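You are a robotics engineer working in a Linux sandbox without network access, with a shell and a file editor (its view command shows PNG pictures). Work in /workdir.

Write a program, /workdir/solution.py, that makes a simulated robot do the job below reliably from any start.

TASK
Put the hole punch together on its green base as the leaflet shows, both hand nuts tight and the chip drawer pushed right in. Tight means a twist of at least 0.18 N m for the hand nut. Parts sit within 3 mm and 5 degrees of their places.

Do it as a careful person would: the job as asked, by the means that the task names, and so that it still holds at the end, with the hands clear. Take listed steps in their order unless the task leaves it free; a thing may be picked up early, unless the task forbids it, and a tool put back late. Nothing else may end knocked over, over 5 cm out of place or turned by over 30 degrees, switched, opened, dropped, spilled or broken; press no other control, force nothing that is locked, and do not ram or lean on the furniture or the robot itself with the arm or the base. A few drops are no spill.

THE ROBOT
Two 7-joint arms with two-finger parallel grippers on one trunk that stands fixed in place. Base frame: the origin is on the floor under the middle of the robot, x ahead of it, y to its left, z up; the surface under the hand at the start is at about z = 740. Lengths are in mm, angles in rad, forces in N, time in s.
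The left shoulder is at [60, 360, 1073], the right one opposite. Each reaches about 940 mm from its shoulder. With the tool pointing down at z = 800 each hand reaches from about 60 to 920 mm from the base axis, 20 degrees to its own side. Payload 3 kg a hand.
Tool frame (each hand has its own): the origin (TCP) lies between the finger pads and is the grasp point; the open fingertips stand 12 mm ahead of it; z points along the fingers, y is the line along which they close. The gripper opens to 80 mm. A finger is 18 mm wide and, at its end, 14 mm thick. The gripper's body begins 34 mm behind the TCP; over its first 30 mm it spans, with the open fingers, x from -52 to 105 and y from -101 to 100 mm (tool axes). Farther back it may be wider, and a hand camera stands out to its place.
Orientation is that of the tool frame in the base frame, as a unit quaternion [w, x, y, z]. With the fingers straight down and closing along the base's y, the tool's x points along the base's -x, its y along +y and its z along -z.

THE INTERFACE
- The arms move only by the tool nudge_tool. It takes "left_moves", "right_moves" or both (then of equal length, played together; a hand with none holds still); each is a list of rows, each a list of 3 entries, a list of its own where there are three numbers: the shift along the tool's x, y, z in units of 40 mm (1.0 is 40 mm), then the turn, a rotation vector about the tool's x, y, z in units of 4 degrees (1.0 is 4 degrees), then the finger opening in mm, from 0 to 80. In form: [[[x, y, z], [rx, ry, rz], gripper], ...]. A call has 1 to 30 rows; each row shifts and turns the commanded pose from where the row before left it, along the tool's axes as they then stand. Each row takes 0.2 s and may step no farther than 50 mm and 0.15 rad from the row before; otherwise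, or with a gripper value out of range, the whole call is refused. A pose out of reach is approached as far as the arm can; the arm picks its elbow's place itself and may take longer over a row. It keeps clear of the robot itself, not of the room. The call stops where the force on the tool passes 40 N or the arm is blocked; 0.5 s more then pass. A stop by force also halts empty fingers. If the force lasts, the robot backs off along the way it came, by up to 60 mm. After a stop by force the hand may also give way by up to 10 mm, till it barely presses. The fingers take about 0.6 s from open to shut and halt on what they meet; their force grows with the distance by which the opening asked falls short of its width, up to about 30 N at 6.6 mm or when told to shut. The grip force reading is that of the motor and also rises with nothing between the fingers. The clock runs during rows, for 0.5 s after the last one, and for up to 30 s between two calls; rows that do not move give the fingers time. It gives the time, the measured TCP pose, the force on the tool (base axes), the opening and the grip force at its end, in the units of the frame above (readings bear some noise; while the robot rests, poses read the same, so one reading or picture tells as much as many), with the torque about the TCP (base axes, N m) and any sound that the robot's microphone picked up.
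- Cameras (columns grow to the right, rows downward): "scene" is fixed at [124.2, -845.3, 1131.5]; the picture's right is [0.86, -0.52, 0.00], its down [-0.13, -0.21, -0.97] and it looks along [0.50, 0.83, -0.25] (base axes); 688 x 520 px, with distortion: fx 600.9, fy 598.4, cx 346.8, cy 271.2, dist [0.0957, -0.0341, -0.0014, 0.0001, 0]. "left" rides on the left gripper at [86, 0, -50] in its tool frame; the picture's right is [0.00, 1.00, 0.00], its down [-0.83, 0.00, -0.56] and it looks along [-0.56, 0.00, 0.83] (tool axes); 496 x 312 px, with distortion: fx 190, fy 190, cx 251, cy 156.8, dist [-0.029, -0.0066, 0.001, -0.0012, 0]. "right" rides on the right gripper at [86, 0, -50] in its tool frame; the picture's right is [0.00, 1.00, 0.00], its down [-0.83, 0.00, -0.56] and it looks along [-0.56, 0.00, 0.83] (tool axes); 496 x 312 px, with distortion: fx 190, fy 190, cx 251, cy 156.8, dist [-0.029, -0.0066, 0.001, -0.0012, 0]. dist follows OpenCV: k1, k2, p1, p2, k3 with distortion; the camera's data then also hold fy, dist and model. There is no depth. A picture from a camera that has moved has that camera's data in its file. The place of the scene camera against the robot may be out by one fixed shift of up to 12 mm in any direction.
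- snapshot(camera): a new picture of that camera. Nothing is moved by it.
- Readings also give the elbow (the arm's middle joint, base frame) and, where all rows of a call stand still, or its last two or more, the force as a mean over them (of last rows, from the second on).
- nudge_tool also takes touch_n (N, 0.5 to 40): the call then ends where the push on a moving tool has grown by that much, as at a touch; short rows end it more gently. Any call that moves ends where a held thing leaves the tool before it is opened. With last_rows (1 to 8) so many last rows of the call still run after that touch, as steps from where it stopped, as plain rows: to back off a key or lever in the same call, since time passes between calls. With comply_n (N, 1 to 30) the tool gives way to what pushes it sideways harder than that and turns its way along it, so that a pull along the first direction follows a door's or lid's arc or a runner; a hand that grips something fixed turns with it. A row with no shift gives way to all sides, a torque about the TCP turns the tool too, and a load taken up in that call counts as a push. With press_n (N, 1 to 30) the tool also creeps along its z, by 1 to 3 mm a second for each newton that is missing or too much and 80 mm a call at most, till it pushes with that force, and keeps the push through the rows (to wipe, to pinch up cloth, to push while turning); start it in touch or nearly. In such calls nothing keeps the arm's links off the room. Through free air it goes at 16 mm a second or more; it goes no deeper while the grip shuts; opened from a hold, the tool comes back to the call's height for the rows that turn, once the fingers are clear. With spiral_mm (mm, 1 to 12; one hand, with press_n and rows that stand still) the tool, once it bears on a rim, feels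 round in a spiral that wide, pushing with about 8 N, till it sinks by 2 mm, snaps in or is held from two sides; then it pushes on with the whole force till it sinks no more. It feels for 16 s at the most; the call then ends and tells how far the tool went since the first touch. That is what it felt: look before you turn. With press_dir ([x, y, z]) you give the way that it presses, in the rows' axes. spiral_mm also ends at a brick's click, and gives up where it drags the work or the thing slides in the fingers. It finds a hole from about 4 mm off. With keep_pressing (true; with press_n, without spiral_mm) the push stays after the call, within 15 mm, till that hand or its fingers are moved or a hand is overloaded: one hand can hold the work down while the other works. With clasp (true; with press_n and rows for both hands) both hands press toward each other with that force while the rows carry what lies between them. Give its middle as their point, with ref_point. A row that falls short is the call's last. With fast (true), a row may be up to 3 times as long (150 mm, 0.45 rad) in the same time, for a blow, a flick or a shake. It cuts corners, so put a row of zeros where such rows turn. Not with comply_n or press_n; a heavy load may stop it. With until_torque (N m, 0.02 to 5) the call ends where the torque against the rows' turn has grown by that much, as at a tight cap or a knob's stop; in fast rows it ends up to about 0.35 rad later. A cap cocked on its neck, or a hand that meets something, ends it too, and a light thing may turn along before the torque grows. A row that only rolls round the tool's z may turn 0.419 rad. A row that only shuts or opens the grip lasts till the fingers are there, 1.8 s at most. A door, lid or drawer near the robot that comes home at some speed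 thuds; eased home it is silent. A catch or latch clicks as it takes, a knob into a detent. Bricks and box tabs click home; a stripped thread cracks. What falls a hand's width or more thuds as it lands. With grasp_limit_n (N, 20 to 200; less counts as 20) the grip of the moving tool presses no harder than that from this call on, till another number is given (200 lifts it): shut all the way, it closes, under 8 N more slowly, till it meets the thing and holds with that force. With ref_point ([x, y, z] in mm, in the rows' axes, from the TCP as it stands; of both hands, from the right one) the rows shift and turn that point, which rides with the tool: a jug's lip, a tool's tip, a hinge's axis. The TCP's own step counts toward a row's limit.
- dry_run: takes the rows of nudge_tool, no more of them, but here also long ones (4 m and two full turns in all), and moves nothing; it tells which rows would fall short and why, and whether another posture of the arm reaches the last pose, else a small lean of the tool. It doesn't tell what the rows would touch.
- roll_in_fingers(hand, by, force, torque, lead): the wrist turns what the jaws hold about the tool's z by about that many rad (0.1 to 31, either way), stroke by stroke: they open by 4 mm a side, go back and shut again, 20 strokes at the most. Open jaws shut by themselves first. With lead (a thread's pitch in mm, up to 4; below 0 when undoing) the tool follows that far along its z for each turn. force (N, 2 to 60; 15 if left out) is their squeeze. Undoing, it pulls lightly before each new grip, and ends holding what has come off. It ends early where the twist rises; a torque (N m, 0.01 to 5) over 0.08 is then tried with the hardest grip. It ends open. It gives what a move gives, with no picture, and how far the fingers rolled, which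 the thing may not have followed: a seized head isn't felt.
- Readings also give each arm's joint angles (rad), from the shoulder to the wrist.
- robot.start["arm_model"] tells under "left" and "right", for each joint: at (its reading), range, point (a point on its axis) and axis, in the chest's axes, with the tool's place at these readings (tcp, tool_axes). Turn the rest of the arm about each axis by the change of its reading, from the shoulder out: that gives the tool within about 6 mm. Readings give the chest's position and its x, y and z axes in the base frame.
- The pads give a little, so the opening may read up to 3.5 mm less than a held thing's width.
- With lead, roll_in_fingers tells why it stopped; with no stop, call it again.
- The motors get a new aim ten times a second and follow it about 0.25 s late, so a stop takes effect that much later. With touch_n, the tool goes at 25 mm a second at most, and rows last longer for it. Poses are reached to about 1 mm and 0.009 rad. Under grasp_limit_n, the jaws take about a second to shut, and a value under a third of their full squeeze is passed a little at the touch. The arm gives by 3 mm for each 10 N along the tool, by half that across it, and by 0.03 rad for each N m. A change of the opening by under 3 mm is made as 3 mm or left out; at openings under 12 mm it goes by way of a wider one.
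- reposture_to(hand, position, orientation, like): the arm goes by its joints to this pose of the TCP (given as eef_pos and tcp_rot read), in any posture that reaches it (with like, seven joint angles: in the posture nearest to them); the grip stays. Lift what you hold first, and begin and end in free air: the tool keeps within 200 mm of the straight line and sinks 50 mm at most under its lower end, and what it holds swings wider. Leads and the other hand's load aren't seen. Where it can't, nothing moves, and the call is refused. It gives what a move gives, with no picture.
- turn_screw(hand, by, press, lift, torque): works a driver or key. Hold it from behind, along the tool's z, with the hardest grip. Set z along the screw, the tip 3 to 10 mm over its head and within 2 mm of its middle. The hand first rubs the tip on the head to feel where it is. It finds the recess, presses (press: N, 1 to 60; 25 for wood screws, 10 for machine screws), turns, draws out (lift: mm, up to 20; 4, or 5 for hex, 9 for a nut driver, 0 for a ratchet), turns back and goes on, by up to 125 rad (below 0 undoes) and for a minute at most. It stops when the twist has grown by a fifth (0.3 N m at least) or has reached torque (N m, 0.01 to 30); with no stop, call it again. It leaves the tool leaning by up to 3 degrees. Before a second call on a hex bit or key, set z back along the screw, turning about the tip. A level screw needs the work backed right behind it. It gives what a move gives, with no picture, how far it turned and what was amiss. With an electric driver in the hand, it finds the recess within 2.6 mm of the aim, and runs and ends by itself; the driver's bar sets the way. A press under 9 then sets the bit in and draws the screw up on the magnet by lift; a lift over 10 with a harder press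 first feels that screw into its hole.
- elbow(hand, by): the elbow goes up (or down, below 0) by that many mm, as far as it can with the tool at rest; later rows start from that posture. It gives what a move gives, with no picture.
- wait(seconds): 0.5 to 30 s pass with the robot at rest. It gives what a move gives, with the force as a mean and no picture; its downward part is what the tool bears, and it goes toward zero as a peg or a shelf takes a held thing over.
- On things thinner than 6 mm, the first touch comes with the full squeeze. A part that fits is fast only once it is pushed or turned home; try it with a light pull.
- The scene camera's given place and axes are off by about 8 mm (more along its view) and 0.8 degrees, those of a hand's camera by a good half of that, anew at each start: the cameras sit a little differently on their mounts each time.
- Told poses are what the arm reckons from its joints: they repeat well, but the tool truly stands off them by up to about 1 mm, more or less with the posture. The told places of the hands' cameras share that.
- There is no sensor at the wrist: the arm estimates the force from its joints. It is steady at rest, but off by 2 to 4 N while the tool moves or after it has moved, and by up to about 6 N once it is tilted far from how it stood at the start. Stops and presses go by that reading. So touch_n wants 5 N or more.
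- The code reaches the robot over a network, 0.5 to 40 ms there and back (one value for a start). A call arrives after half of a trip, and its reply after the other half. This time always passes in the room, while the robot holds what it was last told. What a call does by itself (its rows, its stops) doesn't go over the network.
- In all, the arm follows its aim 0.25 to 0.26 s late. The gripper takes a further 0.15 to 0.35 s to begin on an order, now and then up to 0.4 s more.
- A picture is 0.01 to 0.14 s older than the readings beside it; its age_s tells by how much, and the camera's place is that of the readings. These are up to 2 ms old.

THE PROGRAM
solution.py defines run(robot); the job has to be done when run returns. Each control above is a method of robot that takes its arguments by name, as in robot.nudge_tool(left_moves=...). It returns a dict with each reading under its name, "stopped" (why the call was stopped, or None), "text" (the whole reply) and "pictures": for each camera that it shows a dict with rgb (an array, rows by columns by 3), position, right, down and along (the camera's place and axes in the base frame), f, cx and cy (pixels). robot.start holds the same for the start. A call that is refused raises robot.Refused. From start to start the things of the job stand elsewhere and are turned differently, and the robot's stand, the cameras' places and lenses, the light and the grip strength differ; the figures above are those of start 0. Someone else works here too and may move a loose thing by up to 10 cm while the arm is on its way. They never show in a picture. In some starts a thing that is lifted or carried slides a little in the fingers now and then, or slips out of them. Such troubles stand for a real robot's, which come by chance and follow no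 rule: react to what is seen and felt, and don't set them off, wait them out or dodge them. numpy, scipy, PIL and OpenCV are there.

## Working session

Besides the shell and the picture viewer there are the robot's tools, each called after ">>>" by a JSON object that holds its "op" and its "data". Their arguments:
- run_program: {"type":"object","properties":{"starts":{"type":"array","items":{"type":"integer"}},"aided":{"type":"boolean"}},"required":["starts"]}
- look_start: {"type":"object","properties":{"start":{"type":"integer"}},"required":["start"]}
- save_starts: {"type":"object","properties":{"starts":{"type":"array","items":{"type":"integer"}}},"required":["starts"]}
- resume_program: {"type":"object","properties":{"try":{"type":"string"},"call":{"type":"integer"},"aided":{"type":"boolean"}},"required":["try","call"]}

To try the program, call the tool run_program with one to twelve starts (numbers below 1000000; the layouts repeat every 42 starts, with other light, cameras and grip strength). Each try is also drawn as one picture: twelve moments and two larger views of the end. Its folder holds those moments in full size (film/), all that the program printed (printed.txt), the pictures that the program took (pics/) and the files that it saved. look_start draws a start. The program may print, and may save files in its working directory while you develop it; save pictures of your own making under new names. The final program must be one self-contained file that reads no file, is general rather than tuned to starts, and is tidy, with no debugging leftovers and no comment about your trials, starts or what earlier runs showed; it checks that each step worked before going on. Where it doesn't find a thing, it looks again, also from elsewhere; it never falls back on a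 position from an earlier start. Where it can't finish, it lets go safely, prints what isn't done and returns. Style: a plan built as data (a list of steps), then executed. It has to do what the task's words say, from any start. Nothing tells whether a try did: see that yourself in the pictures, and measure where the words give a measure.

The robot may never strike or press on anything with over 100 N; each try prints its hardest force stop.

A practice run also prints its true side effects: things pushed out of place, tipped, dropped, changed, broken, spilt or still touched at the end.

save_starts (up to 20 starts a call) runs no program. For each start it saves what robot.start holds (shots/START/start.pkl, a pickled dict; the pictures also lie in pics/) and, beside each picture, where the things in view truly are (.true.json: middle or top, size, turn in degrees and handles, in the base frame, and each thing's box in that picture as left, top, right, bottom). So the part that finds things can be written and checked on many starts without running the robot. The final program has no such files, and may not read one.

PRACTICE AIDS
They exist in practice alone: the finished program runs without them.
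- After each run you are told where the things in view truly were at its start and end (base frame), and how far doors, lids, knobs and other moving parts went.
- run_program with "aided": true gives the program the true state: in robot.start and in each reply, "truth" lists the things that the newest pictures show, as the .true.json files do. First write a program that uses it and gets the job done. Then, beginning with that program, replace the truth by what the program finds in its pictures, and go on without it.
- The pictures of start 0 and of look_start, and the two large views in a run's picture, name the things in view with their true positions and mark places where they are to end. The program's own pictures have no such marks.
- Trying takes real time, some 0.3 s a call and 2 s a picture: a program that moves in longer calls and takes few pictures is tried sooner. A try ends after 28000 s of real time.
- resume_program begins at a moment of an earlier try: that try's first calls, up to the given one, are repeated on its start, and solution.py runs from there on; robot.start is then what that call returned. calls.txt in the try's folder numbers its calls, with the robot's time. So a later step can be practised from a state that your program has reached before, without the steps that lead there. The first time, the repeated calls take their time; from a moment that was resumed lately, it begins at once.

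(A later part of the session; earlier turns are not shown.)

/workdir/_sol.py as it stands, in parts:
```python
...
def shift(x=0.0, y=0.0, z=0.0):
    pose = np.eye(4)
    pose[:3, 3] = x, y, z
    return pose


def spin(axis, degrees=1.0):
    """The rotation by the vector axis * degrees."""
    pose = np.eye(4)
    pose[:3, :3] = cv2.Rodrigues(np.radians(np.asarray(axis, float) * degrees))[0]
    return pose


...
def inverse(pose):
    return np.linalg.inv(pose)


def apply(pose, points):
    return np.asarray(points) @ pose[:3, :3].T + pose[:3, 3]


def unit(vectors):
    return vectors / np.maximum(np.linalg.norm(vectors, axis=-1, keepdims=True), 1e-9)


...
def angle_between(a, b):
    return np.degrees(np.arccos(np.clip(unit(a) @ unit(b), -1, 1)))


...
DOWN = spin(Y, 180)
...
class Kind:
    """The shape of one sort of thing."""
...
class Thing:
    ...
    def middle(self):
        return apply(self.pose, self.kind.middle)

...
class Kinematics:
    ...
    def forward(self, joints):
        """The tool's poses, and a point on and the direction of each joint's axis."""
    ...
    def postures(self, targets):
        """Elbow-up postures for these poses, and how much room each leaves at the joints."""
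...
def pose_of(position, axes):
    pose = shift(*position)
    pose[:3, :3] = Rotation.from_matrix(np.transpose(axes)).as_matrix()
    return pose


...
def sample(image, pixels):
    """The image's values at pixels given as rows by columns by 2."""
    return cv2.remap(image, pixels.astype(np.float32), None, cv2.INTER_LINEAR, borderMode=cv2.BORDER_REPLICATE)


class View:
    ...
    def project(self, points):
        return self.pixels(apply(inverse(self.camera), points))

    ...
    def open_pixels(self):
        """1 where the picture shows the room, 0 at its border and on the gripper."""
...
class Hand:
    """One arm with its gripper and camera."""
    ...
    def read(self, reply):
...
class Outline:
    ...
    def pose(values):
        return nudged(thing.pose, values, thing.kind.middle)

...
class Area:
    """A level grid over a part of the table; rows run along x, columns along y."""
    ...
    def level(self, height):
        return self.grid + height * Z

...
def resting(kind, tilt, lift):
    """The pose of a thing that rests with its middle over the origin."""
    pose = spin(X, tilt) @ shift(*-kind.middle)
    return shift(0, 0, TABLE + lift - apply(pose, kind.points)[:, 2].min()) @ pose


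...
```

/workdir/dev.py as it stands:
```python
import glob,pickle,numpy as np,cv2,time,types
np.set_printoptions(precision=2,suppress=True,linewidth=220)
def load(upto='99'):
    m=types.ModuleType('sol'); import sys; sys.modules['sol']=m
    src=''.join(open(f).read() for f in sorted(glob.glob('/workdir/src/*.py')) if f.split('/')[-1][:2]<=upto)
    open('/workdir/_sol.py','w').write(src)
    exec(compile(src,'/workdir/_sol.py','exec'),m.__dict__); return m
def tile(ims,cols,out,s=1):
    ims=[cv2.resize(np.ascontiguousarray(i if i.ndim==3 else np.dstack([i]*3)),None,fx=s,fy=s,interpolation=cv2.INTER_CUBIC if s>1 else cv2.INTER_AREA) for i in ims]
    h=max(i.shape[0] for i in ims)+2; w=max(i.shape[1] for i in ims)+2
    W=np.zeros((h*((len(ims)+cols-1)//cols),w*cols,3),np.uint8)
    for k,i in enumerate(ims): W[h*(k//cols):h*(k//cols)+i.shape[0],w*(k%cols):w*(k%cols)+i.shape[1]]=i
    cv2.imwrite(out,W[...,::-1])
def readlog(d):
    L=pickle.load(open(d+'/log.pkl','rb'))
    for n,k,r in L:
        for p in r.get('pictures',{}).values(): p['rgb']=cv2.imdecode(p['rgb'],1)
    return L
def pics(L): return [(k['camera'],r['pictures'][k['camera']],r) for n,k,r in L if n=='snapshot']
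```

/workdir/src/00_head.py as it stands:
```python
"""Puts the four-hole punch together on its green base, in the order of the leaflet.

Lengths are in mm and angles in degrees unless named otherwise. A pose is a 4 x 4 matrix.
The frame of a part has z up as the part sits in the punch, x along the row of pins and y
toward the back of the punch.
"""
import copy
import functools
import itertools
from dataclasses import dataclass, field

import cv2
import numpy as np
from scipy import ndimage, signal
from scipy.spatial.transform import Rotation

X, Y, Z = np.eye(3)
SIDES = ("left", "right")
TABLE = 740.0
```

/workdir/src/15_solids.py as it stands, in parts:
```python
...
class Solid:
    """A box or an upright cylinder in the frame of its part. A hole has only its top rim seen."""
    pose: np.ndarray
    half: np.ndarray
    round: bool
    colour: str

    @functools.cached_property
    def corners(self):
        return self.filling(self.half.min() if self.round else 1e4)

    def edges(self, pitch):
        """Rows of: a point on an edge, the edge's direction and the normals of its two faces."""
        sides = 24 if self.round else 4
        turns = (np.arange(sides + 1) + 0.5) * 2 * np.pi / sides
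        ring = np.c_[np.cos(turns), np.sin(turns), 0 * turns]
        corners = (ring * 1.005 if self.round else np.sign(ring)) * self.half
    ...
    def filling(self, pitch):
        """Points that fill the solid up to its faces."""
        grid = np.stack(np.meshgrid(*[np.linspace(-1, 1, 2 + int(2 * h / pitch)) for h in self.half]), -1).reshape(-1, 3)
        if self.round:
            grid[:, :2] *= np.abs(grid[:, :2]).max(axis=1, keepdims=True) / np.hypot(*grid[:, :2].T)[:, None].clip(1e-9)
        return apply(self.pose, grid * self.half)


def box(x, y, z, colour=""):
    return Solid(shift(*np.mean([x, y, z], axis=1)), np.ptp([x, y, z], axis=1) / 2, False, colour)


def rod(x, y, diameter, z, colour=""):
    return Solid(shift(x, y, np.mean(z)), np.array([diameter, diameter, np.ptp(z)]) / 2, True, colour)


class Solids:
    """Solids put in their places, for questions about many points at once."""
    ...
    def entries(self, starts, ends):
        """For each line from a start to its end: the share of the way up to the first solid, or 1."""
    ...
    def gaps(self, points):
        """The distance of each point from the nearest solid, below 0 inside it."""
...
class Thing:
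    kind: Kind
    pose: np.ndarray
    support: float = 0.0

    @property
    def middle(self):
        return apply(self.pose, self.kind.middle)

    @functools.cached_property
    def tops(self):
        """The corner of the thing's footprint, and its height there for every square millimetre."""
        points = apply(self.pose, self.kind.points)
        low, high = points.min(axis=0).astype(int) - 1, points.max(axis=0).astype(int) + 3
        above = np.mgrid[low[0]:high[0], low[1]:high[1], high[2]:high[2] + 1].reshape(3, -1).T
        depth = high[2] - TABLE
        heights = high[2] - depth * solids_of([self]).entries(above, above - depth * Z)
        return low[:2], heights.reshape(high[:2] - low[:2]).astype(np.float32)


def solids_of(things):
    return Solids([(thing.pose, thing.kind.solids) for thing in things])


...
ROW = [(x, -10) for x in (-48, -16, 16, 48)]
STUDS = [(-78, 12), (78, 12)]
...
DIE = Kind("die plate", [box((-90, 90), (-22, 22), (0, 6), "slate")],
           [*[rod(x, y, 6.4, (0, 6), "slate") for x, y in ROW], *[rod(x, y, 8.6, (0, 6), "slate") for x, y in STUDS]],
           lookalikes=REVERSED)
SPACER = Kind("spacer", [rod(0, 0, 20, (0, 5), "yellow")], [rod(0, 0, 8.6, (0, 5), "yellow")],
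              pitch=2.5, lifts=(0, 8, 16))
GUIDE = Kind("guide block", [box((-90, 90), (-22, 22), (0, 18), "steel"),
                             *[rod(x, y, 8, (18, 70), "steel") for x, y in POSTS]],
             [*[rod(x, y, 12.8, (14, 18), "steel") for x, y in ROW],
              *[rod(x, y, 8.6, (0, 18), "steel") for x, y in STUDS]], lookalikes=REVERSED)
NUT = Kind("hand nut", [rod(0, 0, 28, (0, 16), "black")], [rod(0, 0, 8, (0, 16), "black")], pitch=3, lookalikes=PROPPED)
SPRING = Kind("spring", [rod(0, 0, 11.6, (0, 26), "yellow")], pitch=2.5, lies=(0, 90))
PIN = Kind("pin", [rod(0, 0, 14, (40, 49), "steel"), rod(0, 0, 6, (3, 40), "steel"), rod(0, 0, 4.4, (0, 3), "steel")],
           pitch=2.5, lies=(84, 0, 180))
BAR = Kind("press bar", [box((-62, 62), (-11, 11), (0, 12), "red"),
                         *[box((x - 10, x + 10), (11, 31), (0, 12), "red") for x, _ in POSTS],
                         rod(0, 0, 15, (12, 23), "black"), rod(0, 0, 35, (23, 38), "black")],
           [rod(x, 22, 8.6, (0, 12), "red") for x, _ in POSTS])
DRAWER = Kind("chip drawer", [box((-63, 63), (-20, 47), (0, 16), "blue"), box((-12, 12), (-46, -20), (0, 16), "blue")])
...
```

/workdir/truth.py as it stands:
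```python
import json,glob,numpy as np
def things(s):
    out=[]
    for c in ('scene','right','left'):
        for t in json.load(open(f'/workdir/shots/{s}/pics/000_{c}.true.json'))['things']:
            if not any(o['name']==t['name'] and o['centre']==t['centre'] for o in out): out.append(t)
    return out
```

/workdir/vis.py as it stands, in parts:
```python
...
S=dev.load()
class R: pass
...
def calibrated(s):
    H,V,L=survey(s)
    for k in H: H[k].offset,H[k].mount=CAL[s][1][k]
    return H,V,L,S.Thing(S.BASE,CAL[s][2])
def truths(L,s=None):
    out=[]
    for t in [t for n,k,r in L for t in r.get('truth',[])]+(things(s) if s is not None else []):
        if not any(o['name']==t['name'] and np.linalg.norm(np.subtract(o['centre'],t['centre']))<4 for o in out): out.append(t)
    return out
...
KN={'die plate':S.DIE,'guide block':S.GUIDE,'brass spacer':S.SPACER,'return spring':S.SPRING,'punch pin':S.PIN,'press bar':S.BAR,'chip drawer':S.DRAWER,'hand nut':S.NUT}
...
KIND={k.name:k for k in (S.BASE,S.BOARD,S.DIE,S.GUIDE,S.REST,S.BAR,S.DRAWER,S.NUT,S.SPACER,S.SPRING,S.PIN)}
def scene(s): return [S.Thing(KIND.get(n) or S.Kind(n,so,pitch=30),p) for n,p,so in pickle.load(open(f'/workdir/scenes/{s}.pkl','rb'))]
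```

```bash
cd /workdir; export OMP_NUM_THREADS=1 OPENBLAS_NUM_THREADS=1; python - <<'E'
p='src/15_solids.py'; s=open(p).read()
a=s.index('    @functools.cached_property\n    def tops'); b=s.index('def solids_of')
s=s[:a]+'''    @property
    def tilt(self):
        return angle_between(self.pose[:3, 2], Z)

    @functools.cached_property
    def tops(self):
        """The corner of the thing's footprint, and its height there for every square millimetre and margin."""
        points = apply(self.pose, self.kind.points)
        low, high = points.min(axis=0).astype(int) - MARGINS[-1] - 1, points.max(axis=0).astype(int) + MARGINS[-1] + 3
        above = np.mgrid[low[0]:high[0], low[1]:high[1], high[2]:high[2] + 1].reshape(3, -1).T
        depth = high[2] - TABLE
        heights = high[2] - depth * solids_of([self]).entries(above, above - depth * Z)
        heights = heights.reshape(high[:2] - low[:2]).astype(np.float32)
        radii = np.hypot(*np.mgrid[-MARGINS[-1]:MARGINS[-1] + 1, -MARGINS[-1]:MARGINS[-1] + 1])
        return low[:2], np.dstack([cv2.dilate(heights, np.uint8(radii <= margin)) for margin in MARGINS])


'''+s[b:]
open(p,'w').write(s)
p='src/00_head.py'; s=open(p).read()
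s=s.replace('TABLE = 740.0\n','TABLE = 740.0\nMARGINS = (1, 2.3, 3.7, 5.5, 14)\n')
open(p,'w').write(s)
E
cat > src/50_room.py <<'E'


# ---------------------------------------------------------------- room to move

def skin(solids, pitch):
    """Points on the faces of these solids."""
    points = np.concatenate([solid.filling(pitch) for solid in solids])
    return points[Solids([(np.eye(4), solids)]).gaps(points) > -0.1]


BODY = skin([box((-21, 21), (-103, 103), (-47, -33)), box((-33, 33), (-103, 103), (-110, -47)),
             box((-54, -28), (-20, 20), (-83, -45)), box((77, 113), (-20, 20), (-86, -45)),
             box((30, 95), (-12, 12), (-135, -72)), rod(0, 0, 100, (-170, -110))], 7)
FINGER = skin([box((-9.5, 9.5), (0, 15.5), (-4, 12)), box((-10, 10), (0, 21), (-13, -4)),
               box((-11, 11), (0, 27), (-36, -13))], 2.5)
BALL = unit(skin([box((-1, 1), (-1, 1), (-1, 1))], 0.6))


def fingers(opening):
    finger = FINGER + Y * opening / 2
    return np.concatenate([finger, finger * [1, -1, 1]])


def spread_over(poses, points):
    return points @ poses[:, :3, :3].transpose(0, 2, 1) + poses[:, None, :3, 3]


def forearms(arm, joints):
    """Points on the wrist and the forearm, for each posture."""
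    points = arm.forward(joints)[1]
    elbow, wrist = points[:, None, 3], points[:, None, 5]
    return np.concatenate([wrist + share * (elbow - wrist) + radius * BALL
                           for share, radius in ((0, 80), (0.2, 75), (0.45, 60), (0.7, 60))], axis=1)


class Relief:
    """The height of what stands on the table, widened by each of the margins."""
    LOW, SIZE = np.array([200, -800]), np.array([1000, 1600])

    def __init__(self, things):
        self.tops = np.full((*self.SIZE, len(MARGINS)), TABLE, np.float32)
        for thing in things:
            corner, tops = thing.tops
            low, high = np.maximum(corner - self.LOW, 0), np.minimum(corner - self.LOW + tops.shape[:2], self.SIZE)
            if (high > low).all():
                window = self.tops[low[0]:high[0], low[1]:high[1]]
                skip = low - corner + self.LOW
                np.maximum(window, tops[skip[0]:, skip[1]:][:len(window), :window.shape[1]], out=window)

    def shortfall(self, points):
        """For each set of points and each margin: how far the set would have to rise to be clear."""
        cells = (points[..., :2] - self.LOW + 0.5).astype(int).clip(0, self.SIZE - 1)
        return (self.tops[cells[..., 0], cells[..., 1]] - points[..., 2:].astype(np.float32)).max(axis=-2)

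    def room(self, points):
        """For each set of points: how many of the margins it keeps."""
        return (self.shortfall(points) < 0).sum(axis=-1)

    def free_spots(self, radius, count):
        """Bare places for a thing of that radius, where both arms reach."""
        free = ndimage.distance_transform_edt(self.tops[::5, ::5, 0] <= TABLE) * 5
        places = self.LOW + 5 * np.moveaxis(np.indices(free.shape), 0, -1)
        merit = np.minimum(free, radius + 50) - 0.15 * np.linalg.norm(places - [520, 0], axis=-1)
        merit[(places[..., 0] < 420 + radius / 2) | (places[..., 0] > 760) | (np.abs(places[..., 1]) > 380)] = -np.inf
        spots = []
        for _ in range(count):
            spots.append(places.reshape(-1, 2)[merit.argmax()])
            merit[np.linalg.norm(places - spots[-1], axis=-1) < 70] = -np.inf
        return spots
E
cat > src/55_plan.py <<'E'


# ---------------------------------------------------------------- ways to take and give

@dataclass
class Grip:
    """A family of ways to hold a part that lies with a certain tilt.

    The pads' lowest corner reaches past the anchor by the bite. In each list the first is the best.
    A grip that is not final only serves to put the part down in a better place.
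    """
    kind: Kind
    tilt: float
    anchors: list
    width: float
    bites: tuple
    yaws: tuple
    pitches: tuple = (0, 15, -15, 30, -30)
    final: bool = True


ALONG, ACROSS = (90, 270), (0, 180)
GRIPS = [
    Grip(DIE, 0, [(x, 0, 6) for x in (0, 10, -10, 20, -20)], 44, (9, 4.7), ACROSS),
    Grip(SPACER, 0, [(0, 0, 5)], 20, (8, 3.9), (90,)),
    Grip(GUIDE, 0, [(0, 0, 18)], 44, (8,), ACROSS, (0,)),
    Grip(NUT, 0, [(0, 0, 16)], 30, (10,), (90,)),
    Grip(NUT, 90, [(0, 0, 8)], 30, (10,), ALONG, (45, 35), final=False),
    Grip(SPRING, 0, [(0, 0, 26)], 12, (12, 7), (90,)),
    Grip(SPRING, 90, [(0, 0, 21), (0, 0, 5)], 12, (4.3,), ALONG, (35, 42, 28, 50)),
    Grip(SPRING, 90, [(0, 0, 13)], 12, (4.3,), ALONG, final=False),
    Grip(SPRING, 90, [(0, 0, 13)], 26, (4.3,), ACROSS, final=False),
    Grip(PIN, 0, [(0, 0, 49)], 14, (12,), (90,)),
    Grip(PIN, 90, [(0, 0, 44.5)], 14, (5.5,), ALONG, (35, 42, 28, 50, 21)),
    Grip(PIN, 90, [(0, 0, 44.5)], 14, (5.5,), ALONG, final=False),
    Grip(PIN, 90, [(0, 0, z) for z in (27, 20, 12)], 6, (3.6,), ALONG, final=False),
    Grip(PIN, 180, [(0, 0, 44.5)], 14, (3.5,), (90,), (42, -42), final=False),
    Grip(BAR, 0, [(0, 0, 38)], 35, (20, 14), range(0, 360, 30)),
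    Grip(DRAWER, 0, [(0, -33, 16), (0, -37, 16)], 24, (13.5,), ALONG),
]
TURNS = np.array([spin(Z, yaw) for yaw in range(0, 360, 15)])
PLAYS = {6.0: 0.0, 4.0: 0.8, 2.5: 2.5}
ROOM_COSTS = np.array([np.inf, 7, 3, 1, 0, 0])


@dataclass
class Hold:
    """Where the tool is in the frame of the part."""
    tool: np.ndarray
    width: float
    cost: float
    final: bool


@dataclass
class Stance:
    """A hand at one end of a transfer; 'choice' tells which of the offered poses it is."""
    hand: Hand
    tool: np.ndarray
    joints: np.ndarray
    opening: float
    cost: float
    choice: int


@dataclass
class Transfer:
    thing: Thing
    hold: Hold
    take: Stance
    give: Stance
    goal: np.ndarray

    @property
    def cost(self):
        return self.hold.cost + self.take.cost + self.give.cost


def levelled(thing):
    """A lying round thing, turned about its axis so that its x is level and its y points up."""
    if not thing.kind.round or not 45 < thing.tilt < 135:
        return thing
    axis = thing.pose[:3, 2]
    across = unit(np.cross(Z, axis))
    return Thing(thing.kind, pose_of(thing.pose[:3, 3], [across, np.cross(axis, across), axis]), thing.support)


def holds(thing):
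    tilt = 90 * round(thing.tilt / 90)
    upward = spin(X, -thing.tilt if tilt == 90 else tilt)
    own, found = Solids([(np.eye(4), thing.kind.solids)]), []
    for grip in (grip for grip in GRIPS if grip.kind is thing.kind and grip.tilt == tilt):
        for anchor, bite, yaw, pitch in itertools.product(grip.anchors, grip.bites, grip.yaws, grip.pitches):
            corner = 12 * np.cos(np.radians(pitch)) + 9.5 * abs(np.sin(np.radians(pitch)))
            tool = shift(*anchor) @ upward @ spin(Z, yaw) @ shift(z=corner - bite) @ spin(Y, pitch) @ DOWN
            cost = grip.anchors.index(anchor) / 2 + 2 * grip.bites.index(bite) + abs(pitch - grip.pitches[0]) / 12
            if own.gaps(apply(tool, fingers(grip.width + 6))).min() > 1:
                found.append(Hold(tool, grip.width, cost, grip.final))
    return sorted(found, key=lambda hold: hold.cost)


def stances(hands, tools, width, relief):
    """For each hand that can stand at one of these poses: its best stance."""
    choices = np.flatnonzero(tools[:, 2, 2] < -0.42)
    room = np.full(len(choices), len(MARGINS))
    for points in (fingers(width), BODY):
        room = np.minimum(room, relief.room(spread_over(tools[choices], points)))
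        choices, room = choices[room > 0], room[room > 0]
    costs = np.array([cost + ROOM_COSTS[np.minimum(room, relief.room(spread_over(tools[choices], fingers(width + 2 * play))))]
                      for play, cost in PLAYS.items()])
    usable = np.isfinite(costs.min(axis=0))
    choices, costs, best = choices[usable], costs[:, usable], {}
    for hand in hands if len(choices) else ():
        joints, slack = hand.arm.postures(tools[choices])
        arms = forearms(hand.arm, joints)
        across = -np.sign(hand.arm.shoulder[1]) * arms[:, :len(BALL), 1].mean(axis=1)
        totals = costs.min(axis=0) + 9 * (0.5 - slack).clip(0) + (across / 100).clip(0) + 0.3 * np.abs(joints[:, 4])
        totals[(slack < 0.08) | (across > 260) | (relief.room(arms) < len(MARGINS) - 1)] = np.inf
        i = totals.argmin()
        if np.isfinite(totals[i]):
            opening = width + 2 * list(PLAYS)[costs[:, i].argmin()]
            best[hand] = Stance(hand, tools[choices[i]], joints[i], opening, totals[i], choices[i])
    return best


def letting_go(goals, kind, hold, height=0.0):
    """The tool's poses for leaving a part at these goals: high enough to keep the fingers off the ground."""
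    tools = goals @ hold.tool
    ground = spread_over(goals, kind.points)[..., 2].min(axis=1)
    lowest = spread_over(tools, fingers(hold.width)[fingers(0)[:, 2] > 11])[..., 2].min(axis=1)
    tools[:, 2, 3] += np.maximum(height, ground + 1.2 - lowest)
    return tools


def transfers(hands, thing, goals, relief, height=0.0, final=True):
    """The ways found to take the thing to one of the goals, the cheapest first."""
    thing, found = levelled(thing), []
    poses = thing.pose @ TURNS if thing.kind.round and not 45 < thing.tilt < 135 else thing.pose[None]
    for hold in holds(thing):
        if final and not hold.final or found and hold.cost + 0.7 > min(way.cost for way in found):
            continue
        takes = stances(hands, poses @ hold.tool, hold.width, relief)
        gives = stances(takes, letting_go(goals, thing.kind, hold, height), hold.width, relief) if takes else {}
        found += [Transfer(Thing(thing.kind, poses[takes[hand].choice], thing.support), hold, takes[hand], give,
                           goals[give.choice]) for hand, give in gives.items()]
    return sorted(found, key=lambda way: way.cost)


def likes_of(kind, seat):
    """The poses at which a part fills a seat."""
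    flipped = [seat @ shift(z=26) @ spin(X, 180) @ TURNS] if kind is SPRING else []
    return np.concatenate([seat @ TURNS, *flipped]) if kind.round else seat[None]


def set_aside(hands, thing, relief, goes_on):
    """A transfer to a free spot, where possible one from which the thing goes on well."""
    rest = resting(thing.kind, thing.kind.lies[0], 0)
    rests = likes_of(thing.kind, rest) if thing.kind.round and not thing.kind.lies[0] else TURNS[::2] @ rest
    ways = []
    for spot in relief.free_spots(thing.kind.radius, 4):
        goals = shift(*spot) @ rests
        goals = goals[relief.room(spread_over(goals, thing.kind.points + Z * 0) + Z) == len(MARGINS)]
        for way in transfers(hands, thing, goals, relief, final=False)[:1] if len(goals) else ():
            ways.append((way.cost + goes_on(Thing(thing.kind, way.goal)), way))
        if ways and ways[-1][0] < ways[-1][1].take.cost + 6:
            break
    return min(ways, key=lambda pair: pair[0])[1] if ways else None
E
sed -i 's/thing.kind.points + Z \* 0) + Z/thing.kind.points) + Z/' src/55_plan.py
cat > pl.py <<'E'
from vis import *
globals().update({k:v for k,v in S.__dict__.items() if k[0]!='_'})
STEPS=[(DIE,[(0,0,28)],0),(SPACER,[(*s,34) for s in STUDS],0),(GUIDE,[(0,0,39)],0),(NUT,[(*s,57) for s in STUDS],7),(SPRING,[(*s,53) for s in ROW],0),(PIN,[(*s,39) for s in ROW],17),(BAR,[(0,-10,88)],0),(DRAWER,[(0,-52,1)],0)]
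def one(s):
    L=dev.readlog(glob.glob(f'runs/*_start{4200+s}')[0]); r=R(); r.start=L[0][2]; H=[Hand(r,k) for k in SIDES]
    K=scene(s); b=K[0]; out=[]; t0=time.time(); done=[]
    for kind,seats,h in STEPS:
        seats=[b.pose@shift(*x) for x in seats]; tries=0
        while seats and tries<8:
            tries+=1
            loose=[t for t in K if t.kind is kind and t not in done]; goals=np.concatenate([likes_of(kind,x) for x in seats])
            if not loose: out.append(kind.name+' missing'); break
            rel={t:Relief([k for k in K if k is not t]) for t in loose}
            W=[(w,t) for t in loose for w in transfers(H,t,goals,rel[t],h)[:1]]
            if W:
                w,t=min(W,key=lambda x:x[0].cost); i=np.argmin([np.linalg.norm(x[:2,3]-w.goal[:2,3]) for x in seats])
                K.remove(t); K.append(Thing(kind,seats.pop(i))); done.append(K[-1])
                if w.cost>6: out.append('%s(%.0f+%.0f+%.0f)'%(kind.name[:6],w.hold.cost,w.take.cost,w.give.cost))
                continue
            t=loose[0]
            def on(x):
                W=transfers(H,x,goals,rel[t],h); return W[0].cost if W else 99
            w=set_aside(H,t,rel[t],on); K.remove(t)
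            if w is None: out.append('STUCK %s %s tilt %.0f'%(kind.name,np.round(apply(inverse(b.pose),t.middle)),t.tilt)); K.append(Thing(kind,seats.pop(0))); done.append(K[-1])
            else: out.append('relay %s w%d(%.0f+%.0f+%.0f)'%(kind.name[:6],w.hold.width,w.hold.cost,w.take.cost,w.give.cost)); K.append(Thing(kind,w.goal))
    print(s,'%.0fs'%(time.time()-t0),*out,sep='; ',flush=True)
if __name__=='__main__':
    from multiprocessing import Pool
    cv2.setNumThreads(1)
    Pool(2).map(one,[int(a) for a in sys.argv[1:]] or range(42),1)
E
timeout 500 python pl.py 0 1; cat det.txt
```

```text
0; 22s; spring(3+0+3); STUCK pin [-13.  56.   5.] tilt 84; STUCK pin [-74.  72.   6.] tilt 83
1; 23s; STUCK die plate [-147.   28.   11.] tilt 1; relay pin w6(0+3+0); STUCK pin [118. 115.   6.] tilt 87
```

```bash
cd /workdir; for i in $(seq 1 56); do if pgrep -f det.py >/dev/null; then sleep 10; else break; fi; done; cat det.txt | cut -c1-400
```

```text
time 13.543790147418068
board good 43 sup [0.22 0.25 0.29] err [1.06 0.7 ] false []
die plate good 43 sup [0.3  0.33 0.38] err [0.73 0.58] false []
guide block good 43 sup [0.23 0.25 0.31] err [0.92 0.83] false []
slat rest good 43 sup [0.24 0.26 0.31] err [1.2 0.7] false []
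press bar good 43 sup [0.22 0.23 0.29] err [0.72 0.76] false []
chip drawer good 43 sup [0.43 0.47 0.53] err [0.91 1.46] false []
hand nut good 84 sup [0.17 0.22 0.35] err [0.8  2.66] false [] 18(0.18 2mm 12deg)
spacer good 85 sup [0.16 0.19 0.25] err [0.95 1.84] false []
spring good 168 sup [0.2  0.36 0.53] err [1.03 1.89] false [] 22(0.42 8mm 8deg)
pin good 166 sup [0.13 0.2  0.3 ] err [1.14 3.16] false [0.15 0.14] 3(0.14 217mm 89deg) 24(0.16 9mm 7deg) 35(0.15 152mm 81deg)
```

```bash
cd /workdir; export OMP_NUM_THREADS=1 OPENBLAS_NUM_THREADS=1; sed -i "s/if w is None: out.append(/if w is None: pickle.dump(([(k.kind.name,k.pose,k.kind.solids) for k in [t]+K]),open(f'v\/stuck_{s}_{len(out)}.pkl','wb')); out.append(/" pl.py; rm -f v/stuck*; timeout 570 python pl.py > pl.txt; sort -n pl.txt
```

```text
0; 10s; spring(3+0+3); STUCK pin [-13.  56.   5.] tilt 84; STUCK pin [-74.  72.   6.] tilt 83
1; 11s; STUCK die plate [-147.   28.   11.] tilt 1; relay pin w6(0+3+0); STUCK pin [118. 115.   6.] tilt 87
2; 7s; STUCK spring [-72.  56.  13.] tilt 1; STUCK pin [57. 95.  5.] tilt 87; STUCK pin [-50. 116.   6.] tilt 87
3; 11s; STUCK spring [-88.  53.  12.] tilt 2; relay pin w14(0+0+0); relay pin w14(0+0+0); relay chip d w24(0+0+0)
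4; 10s; STUCK die plate [-148.   17.   11.] tilt 0; pin(0+4+2)
5; 6s; STUCK spring [-97.  52.  12.] tilt 3; STUCK pin [135. 113.   5.] tilt 84; STUCK pin [13. 84.  6.] tilt 82
6; 9s; STUCK pin [121. 125.   5.] tilt 85; STUCK pin [97. 63.  5.] tilt 83; STUCK pin [209. -69.  13.] tilt 89
7; 10s; STUCK die plate [-217.    2.   11.] tilt 0; spring(0+1+7); relay pin w14(0+0+0); relay chip d w24(0+0+0)
8; 11s; STUCK die plate [-143.    0.   11.] tilt 0; STUCK guide block [-320.   -9.   35.] tilt 1; relay pin w14(0+0+0); relay pin w6(0+4+0)
9; 9s; STUCK spring [ 45. -53.  12.] tilt 2; pin(1+7+0); relay pin w14(0+0+0); STUCK pin [-120.   -0.    5.] tilt 83
10; 11s; STUCK pin [ -11. -119.    5.] tilt 86; STUCK pin [119.   6.   5.] tilt 84
11; 11s; STUCK die plate [-147.   -5.   11.] tilt 0; relay pin w6(1+9+0); STUCK pin [ 63. 101.   5.] tilt 80
12; 7s; STUCK spring [-29.  55.  13.] tilt 2; STUCK pin [-130.   -9.    6.] tilt 84; STUCK pin [ -0. -92.   5.] tilt 85; STUCK pin [-90. -60.   5.] tilt 83
13; 9s; STUCK die plate [-186.  -12.   11.] tilt 1; STUCK spring [114.  -8.  13.] tilt 1; relay pin w6(0+0+0)
14; 7s; STUCK spring [107. -51.  12.] tilt 3; STUCK spring [-49.  54.  12.] tilt 2; STUCK pin [-95. 112.   5.] tilt 86
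15; 8s; STUCK guide block [-301.  -75.   39.] tilt 12; spring(2+1+3); STUCK spring [-117.  -30.   13.] tilt 1; STUCK pin [-61. 153.   5.] tilt 87
16; 12s; relay die pl w44(4+1+0); STUCK hand nut [198.  21.  16.] tilt 2; relay pin w14(0+0+0); relay pin w14(0+0+0); STUCK pin [132. -68.   7.] tilt 84
17; 12s; spring(0+1+7); relay pin w6(2+1+0); relay pin w14(0+0+0); STUCK pin [251.  74.  10.] tilt 90; relay chip d w24(1+0+0)
18; 7s; STUCK die plate [-173.  -22.   11.] tilt 0; relay pin w6(1+1+0); STUCK pin [133.  51.   5.] tilt 82
19; 8s; STUCK die plate [-185.   17.   11.] tilt 0; spring(2+3+7); relay pin w6(2+1+0); STUCK pin [119. 102.   5.] tilt 84; STUCK pin [ 29. -98.   6.] tilt 84
20; 9s; STUCK pin [-88.  55.   5.] tilt 83; STUCK pin [-129.  -24.    5.] tilt 83
21; 10s; STUCK die plate [-194.  -19.   11.] tilt 0; STUCK spring [115.  -5.  14.] tilt 0; relay pin w14(0+0+0); relay pin w14(1+0+0); pin(0+9+4)
22; 12s; relay pin w6(0+0+0); relay pin w6(1+1+0)
23; 9s; STUCK guide block [-326.   -1.   35.] tilt 1; STUCK pin [121. -89.   4.] tilt 84
24; 9s; die pl(5+10+0); pin(0+10+1)
25; 9s; spring(1+2+6); pin(1+4+9)
26; 9s; STUCK die plate [-219.   -7.   11.] tilt 0; relay pin w6(2+0+0); STUCK pin [-60. -74.   5.] tilt 83
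27; 10s; die pl(3+4+0); STUCK guide block [-283.   13.   40.] tilt 3; relay pin w14(0+0+0); STUCK pin [-61. -51.   7.] tilt 88
28; 9s; spring(2+1+7); relay spring w12(0+7+0); pin(1+8+2); relay pin w6(0+1+0)
29; 8s; STUCK guide block [-303. -129.   39.] tilt 12; STUCK pin [-130.   27.    5.] tilt 85; STUCK pin [119.  62.   7.] tilt 88
30; 11s; STUCK die plate [-194.   60.   13.] tilt 8; pin(1+3+7); relay pin w6(0+0+0)
31; 10s; die pl(3+7+1); STUCK guide block [-328.   -4.   35.] tilt 1; relay pin w6(2+0+0); STUCK pin [98. 85.  5.] tilt 82; STUCK pin [115. 132.   6.] tilt 82
32; 10s; STUCK pin [182. 140.   5.] tilt 84; relay pin w6(0+0+0)
33; 10s; STUCK guide block [-282. -101.   39.] tilt 14; spring(2+2+7); pin(0+1+6); relay pin w14(0+1+0)
34; 11s; STUCK guide block [-309.  -84.   39.] tilt 17; spring(3+3+1); STUCK spring [164.  13.   5.] tilt 89; relay pin w14(0+0+0); relay pin w6(0+0+0); relay pin w6(0+0+0)
35; 10s; STUCK guide block [-262.  111.   35.] tilt 0; relay pin w14(1+1+0)
36; 9s; spring(0+3+10); relay pin w6(0+0+0); relay pin w6(0+0+0); STUCK pin [191.  27.  13.] tilt 85
37; 12s; relay pin w6(0+0+1); relay pin w14(0+0+0)
38; 10s; STUCK die plate [-216.  -47.   11.] tilt 1; relay pin w6(4+3+0); STUCK pin [125.  17.   5.] tilt 84; relay pin w14(0+0+0); relay pin w14(0+0+0)
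39; 11s; STUCK die plate [-205.    3.   11.] tilt 0; hand n(1+10+0); pin(1+1+4); STUCK pin [78. 66.  5.] tilt 87
40; 10s; STUCK guide block [-315.  -50.   35.] tilt 2; spring(2+2+3); STUCK pin [ -7. -84.   6.] tilt 86
41; 9s; STUCK guide block [-281. -128.   40.] tilt 9; STUCK spring [75. 50. 12.] tilt 1; STUCK pin [111. 133.   7.] tilt 88; STUCK pin [ -25. -105.    5.] tilt 85; STUCK pin [-51.  53.   5.] tilt 84
```

```bash
cd /workdir; export OMP_NUM_THREADS=1 OPENBLAS_NUM_THREADS=1; cat > stuck.py <<'E'
from vis import *
globals().update({k:v for k,v in S.__dict__.items() if k[0]!='_'})
import matplotlib
E
cat > stuck.py <<'E'
from vis import *
globals().update({k:v for k,v in S.__dict__.items() if k[0]!='_'})
def loadk(f): return [Thing(KIND.get(n) or Kind(n,so,pitch=30),p) for n,p,so in pickle.load(open(f,'rb'))]
def top(K,t,r,sc,label):
    h=Relief(K).tops[...,0]-740; own=Relief([t]).tops[...,0]-740
    im=cv2.applyColorMap(np.uint8(np.sqrt(h.clip(0,120)/120)*255),cv2.COLORMAP_VIRIDIS)[...,::-1].copy(); im[own>0]=(255,80,80)
    c=(t.middle[:2]-Relief.LOW).astype(int); im=cv2.getRectSubPix(im,(2*r,2*r),(float(c[1]),float(c[0])))[::-1,::-1]
    im=cv2.resize(im,None,fx=sc,fy=sc,interpolation=cv2.INTER_AREA); cv2.putText(im,label,(2,12),0,.45,(255,255,255)); return im
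if __name__=='__main__':
    ims=[]; names=sys.argv[3:]
    for f in sorted(glob.glob('v/stuck_*'),key=lambda f:int(f.split('_')[1])):
        K=loadk(f)
        if K[0].kind.name.split()[0] in names: ims.append(top(K[1:],K[0],int(sys.argv[1]),float(sys.argv[2]),f[8:-4]))
    dev.tile(ims,1400//(ims[0].shape[1]+2),'v/a.png')
E
python stuck.py 150 .75 die guide hand; cp v/a.png v/b.png; python stuck.py 70 1.1 pin spring
```

```text
(no output)
```

View /workdir/v/b.png

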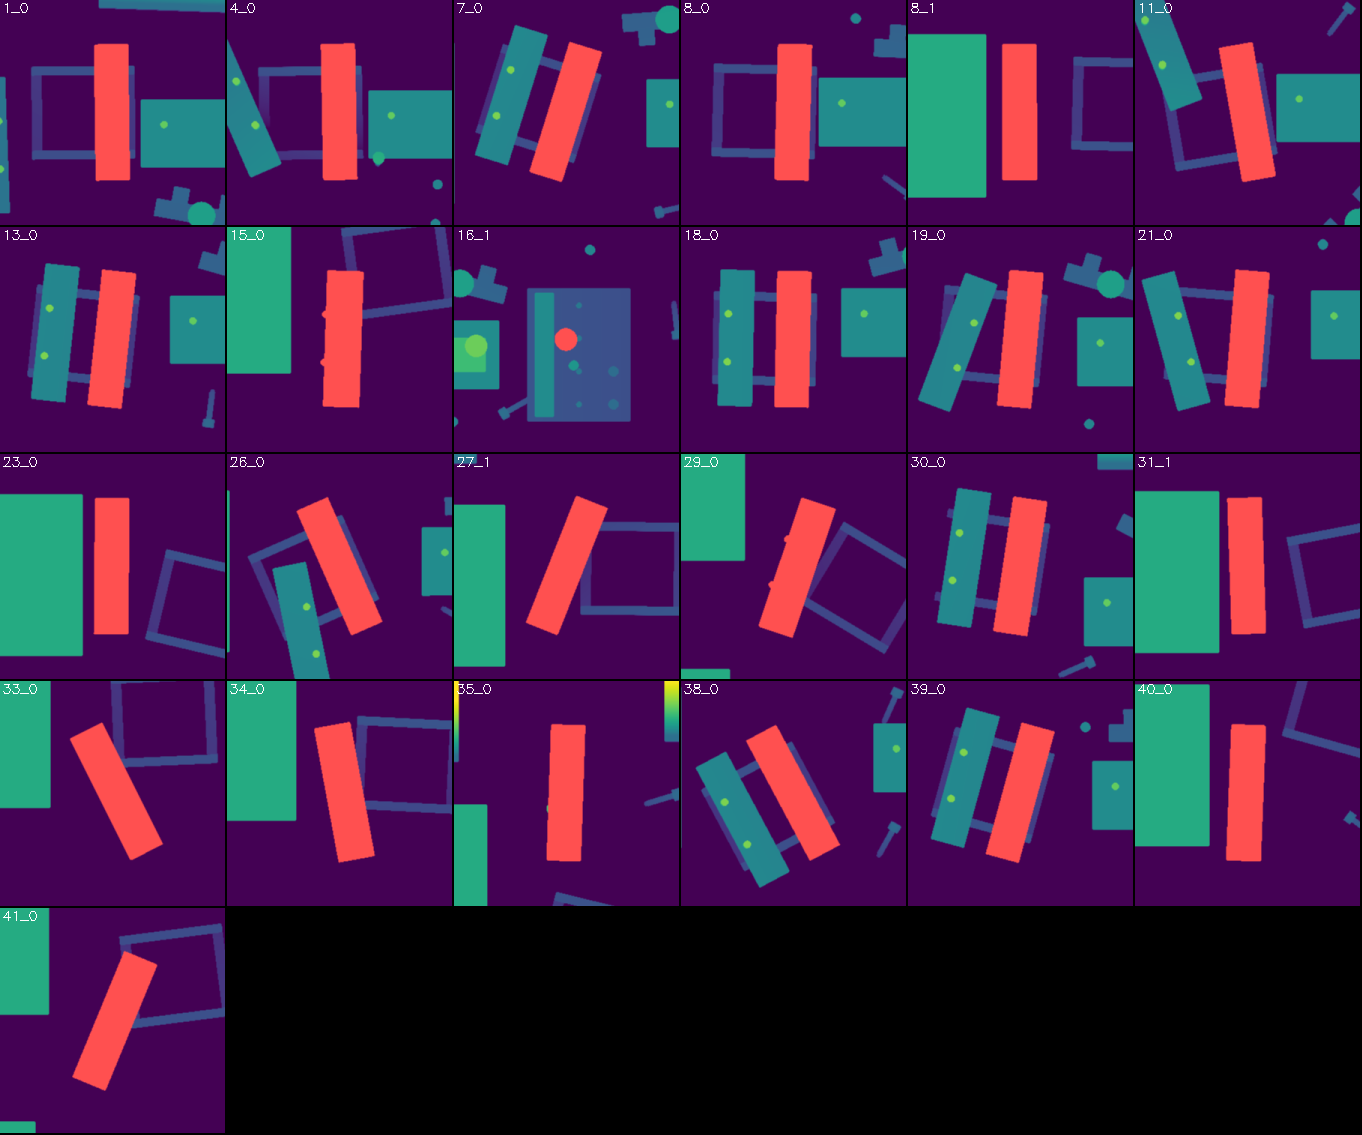

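View /workdir/v/a.png

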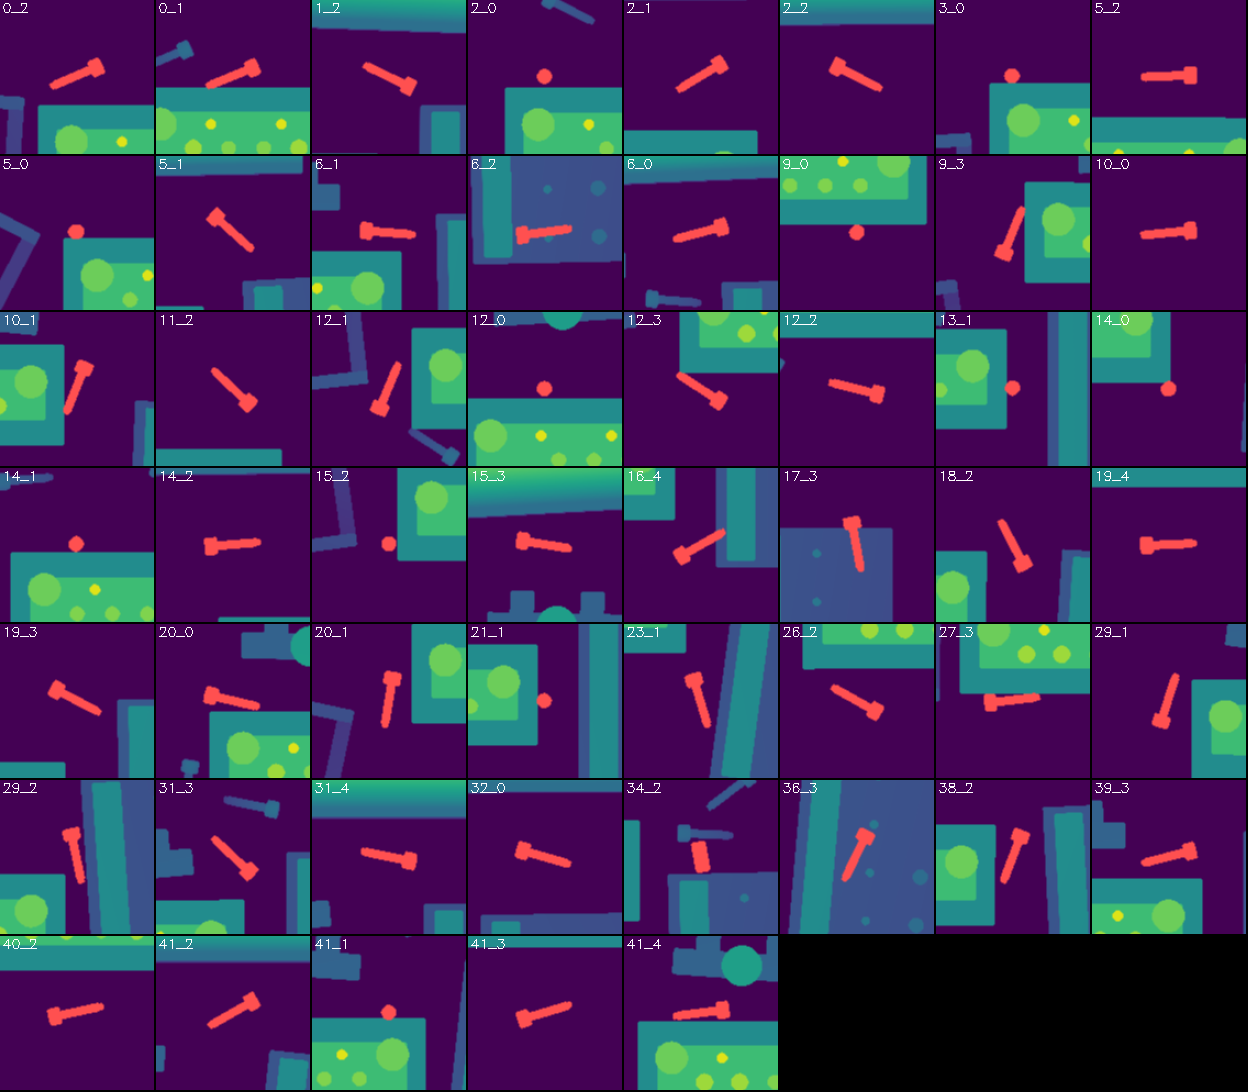

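```bash
cd /workdir; export OMP_NUM_THREADS=1 OPENBLAS_NUM_THREADS=1; cat > t.py <<'E'
from vis import *
globals().update({k:v for k,v in S.__dict__.items() if k[0]!='_'})
ims=[]
for s in (31,23,34):
    H,V,L,b=calibrated(s)
    for v in (V[12],V[13]): ims.append(np.uint8((v.rgb*(170/np.exp(v.hand.table_tint[2]))).clip(0,255))[:250])
    for t in truths(L):
        if t['name'] not in KN and s==31: print(t['name'],t['centre'],t.get('size'),t.get('foot_top_z'))
dev.tile(ims,2,'v/a.png',1.3)
E
python t.py | head -30
```

```text
(no output)
```

View /workdir/v/a.png

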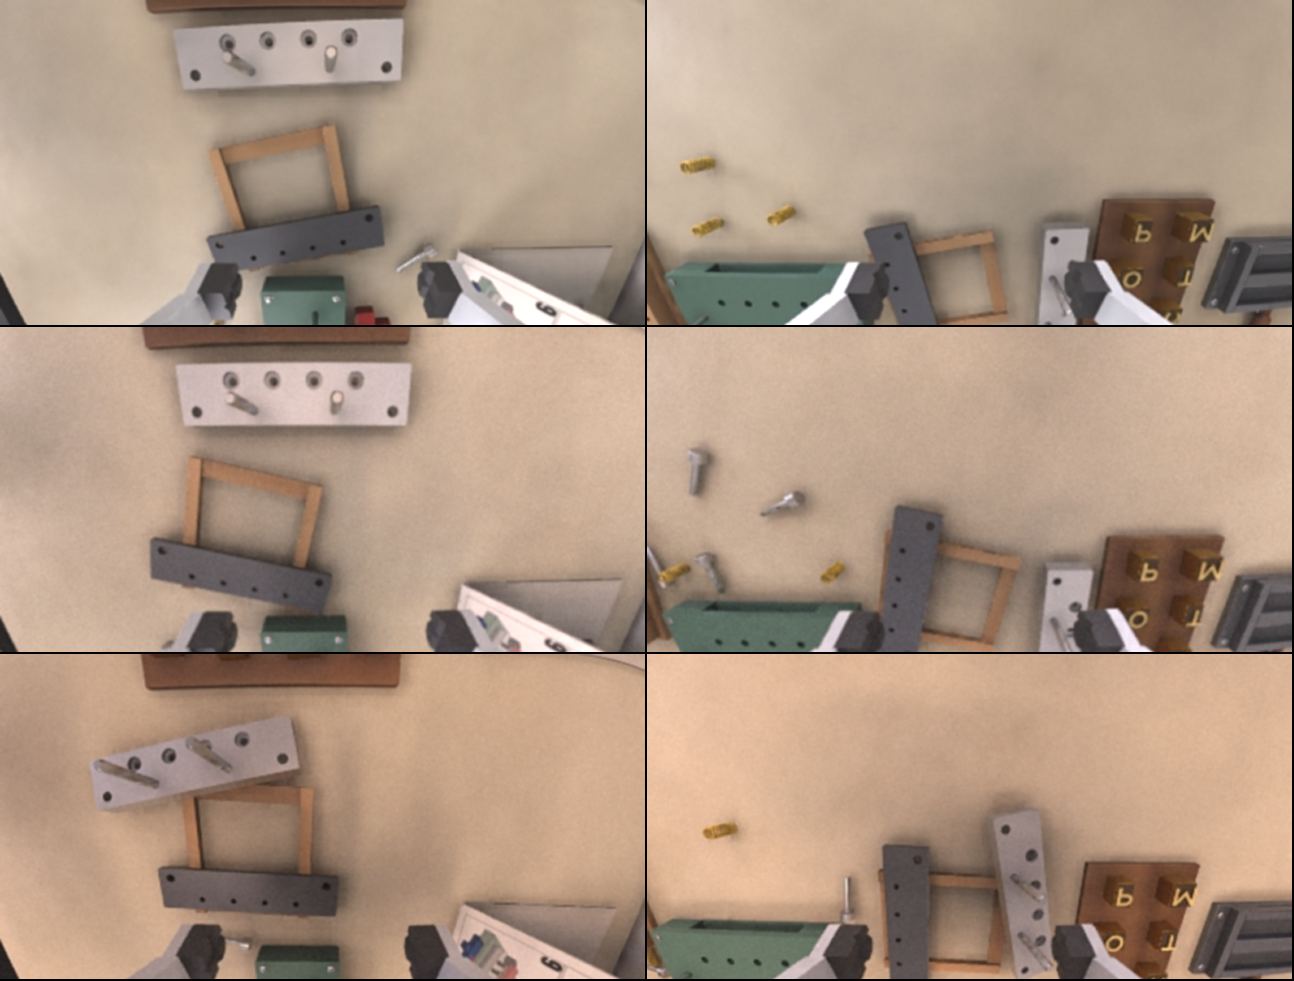

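```bash
cd /workdir; export OMP_NUM_THREADS=1 OPENBLAS_NUM_THREADS=1; cat > t.py <<'E'
from vis import *
globals().update({k:v for k,v in S.__dict__.items() if k[0]!='_'})
ims=[]
for s in (31,8):
    H,V,L,b=calibrated(s); K=scene(s); c=[k for k in K if k.kind.name=='clutter'][0]; print(c.pose[:3,3]-b.pose[:3,3],c.kind.solids[0].half,[k.kind.solids[0].half for k in K if k.kind.name=='clutter'])
    A=Area(c.pose[:3,3]-[125,100,0],c.pose[:3,3]+[125,80,0],1.0)
    for h in (8,30,36,42):
        acc=0;w=0;per=[]
        for v in V[8:]:
            p=v.project(A.level(740+h)); m=sample(v.open_pixels(),p)[...,None]; acc=acc+sample(v.rgb,p)*m; w=w+m
        ims.append(np.uint8((acc/(w+1e-3)*(200/np.exp(v.hand.table_tint[2]))).clip(0,255))[::-1,::-1])
dev.tile(ims,4,'v/a.png',1.7)
E
python t.py | head -30
```

```text
[-305.  486.    0.] [72.  25.  22.5] [array([72. , 25. , 22.5]), array([107. ,  64. ,  22.5]), array([17. , 48. , 22.5])]
[-315. -520.    0.] [50.  15.  22.5] [array([50. , 15. , 22.5]), array([78. , 17. , 22.5]), array([14. , 27. , 22.5]), array([ 65. , 108. ,  22.5]), array([16. , 50. , 22.5])]
```

View /workdir/v/a.png

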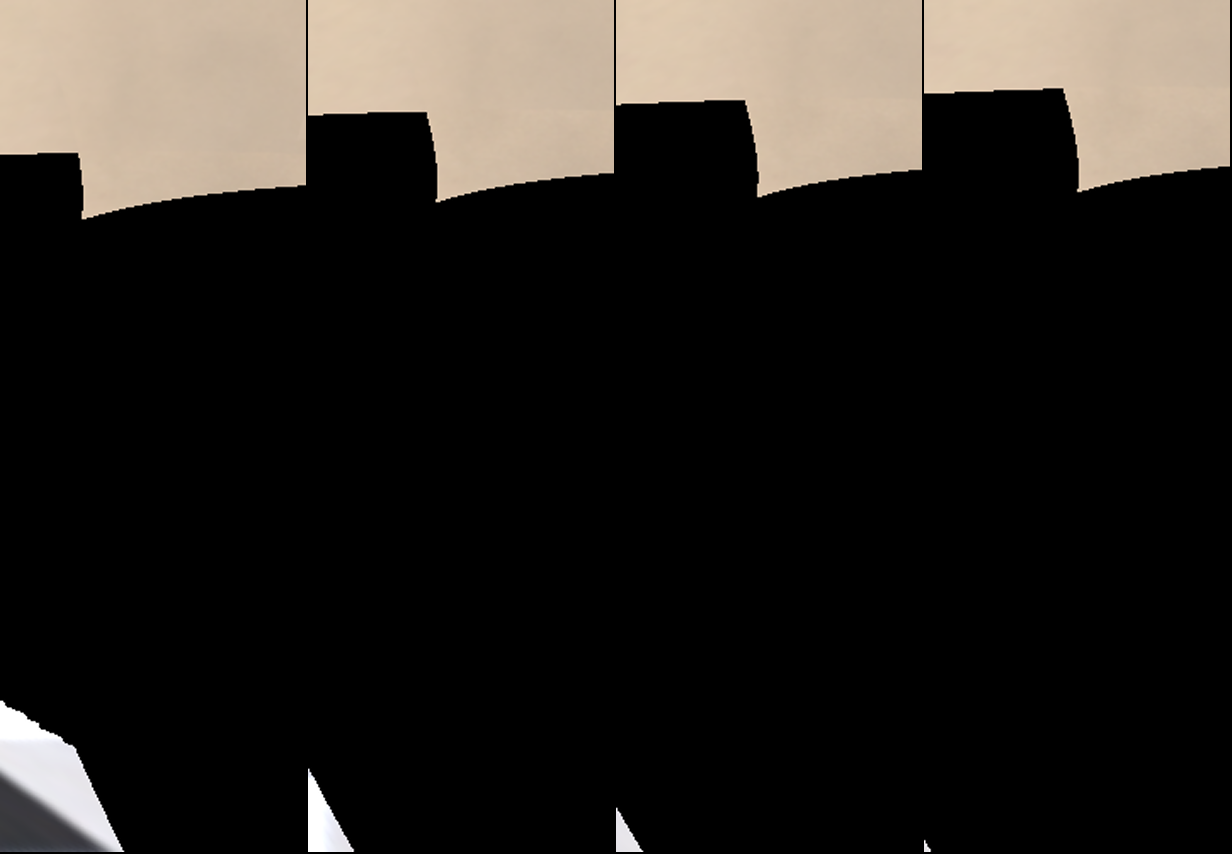

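```bash
cd /workdir; export OMP_NUM_THREADS=1 OPENBLAS_NUM_THREADS=1; sed -i "s/c=\[k for k in K if k.kind.name=='clutter'\]\[0\]/c=max([k for k in K if k.kind.name=='clutter'],key=lambda k:k.kind.solids[0].half.prod())/; s/(8,30,36,42)/(8,26,32,38,44)/; s/ims,4,'v\/a.png',1.7/ims,5,'v\/a.png',1.3/" t.py; python t.py
```

```text
[-13. 430.   0.] [107.   64.   22.5] [array([72. , 25. , 22.5]), array([107. ,  64. ,  22.5]), array([17. , 48. , 22.5])]
[-14. 431.   0.] [ 65.  108.   22.5] [array([50. , 15. , 22.5]), array([78. , 17. , 22.5]), array([14. , 27. , 22.5]), array([ 65. , 108. ,  22.5]), array([16. , 50. , 22.5])]
```

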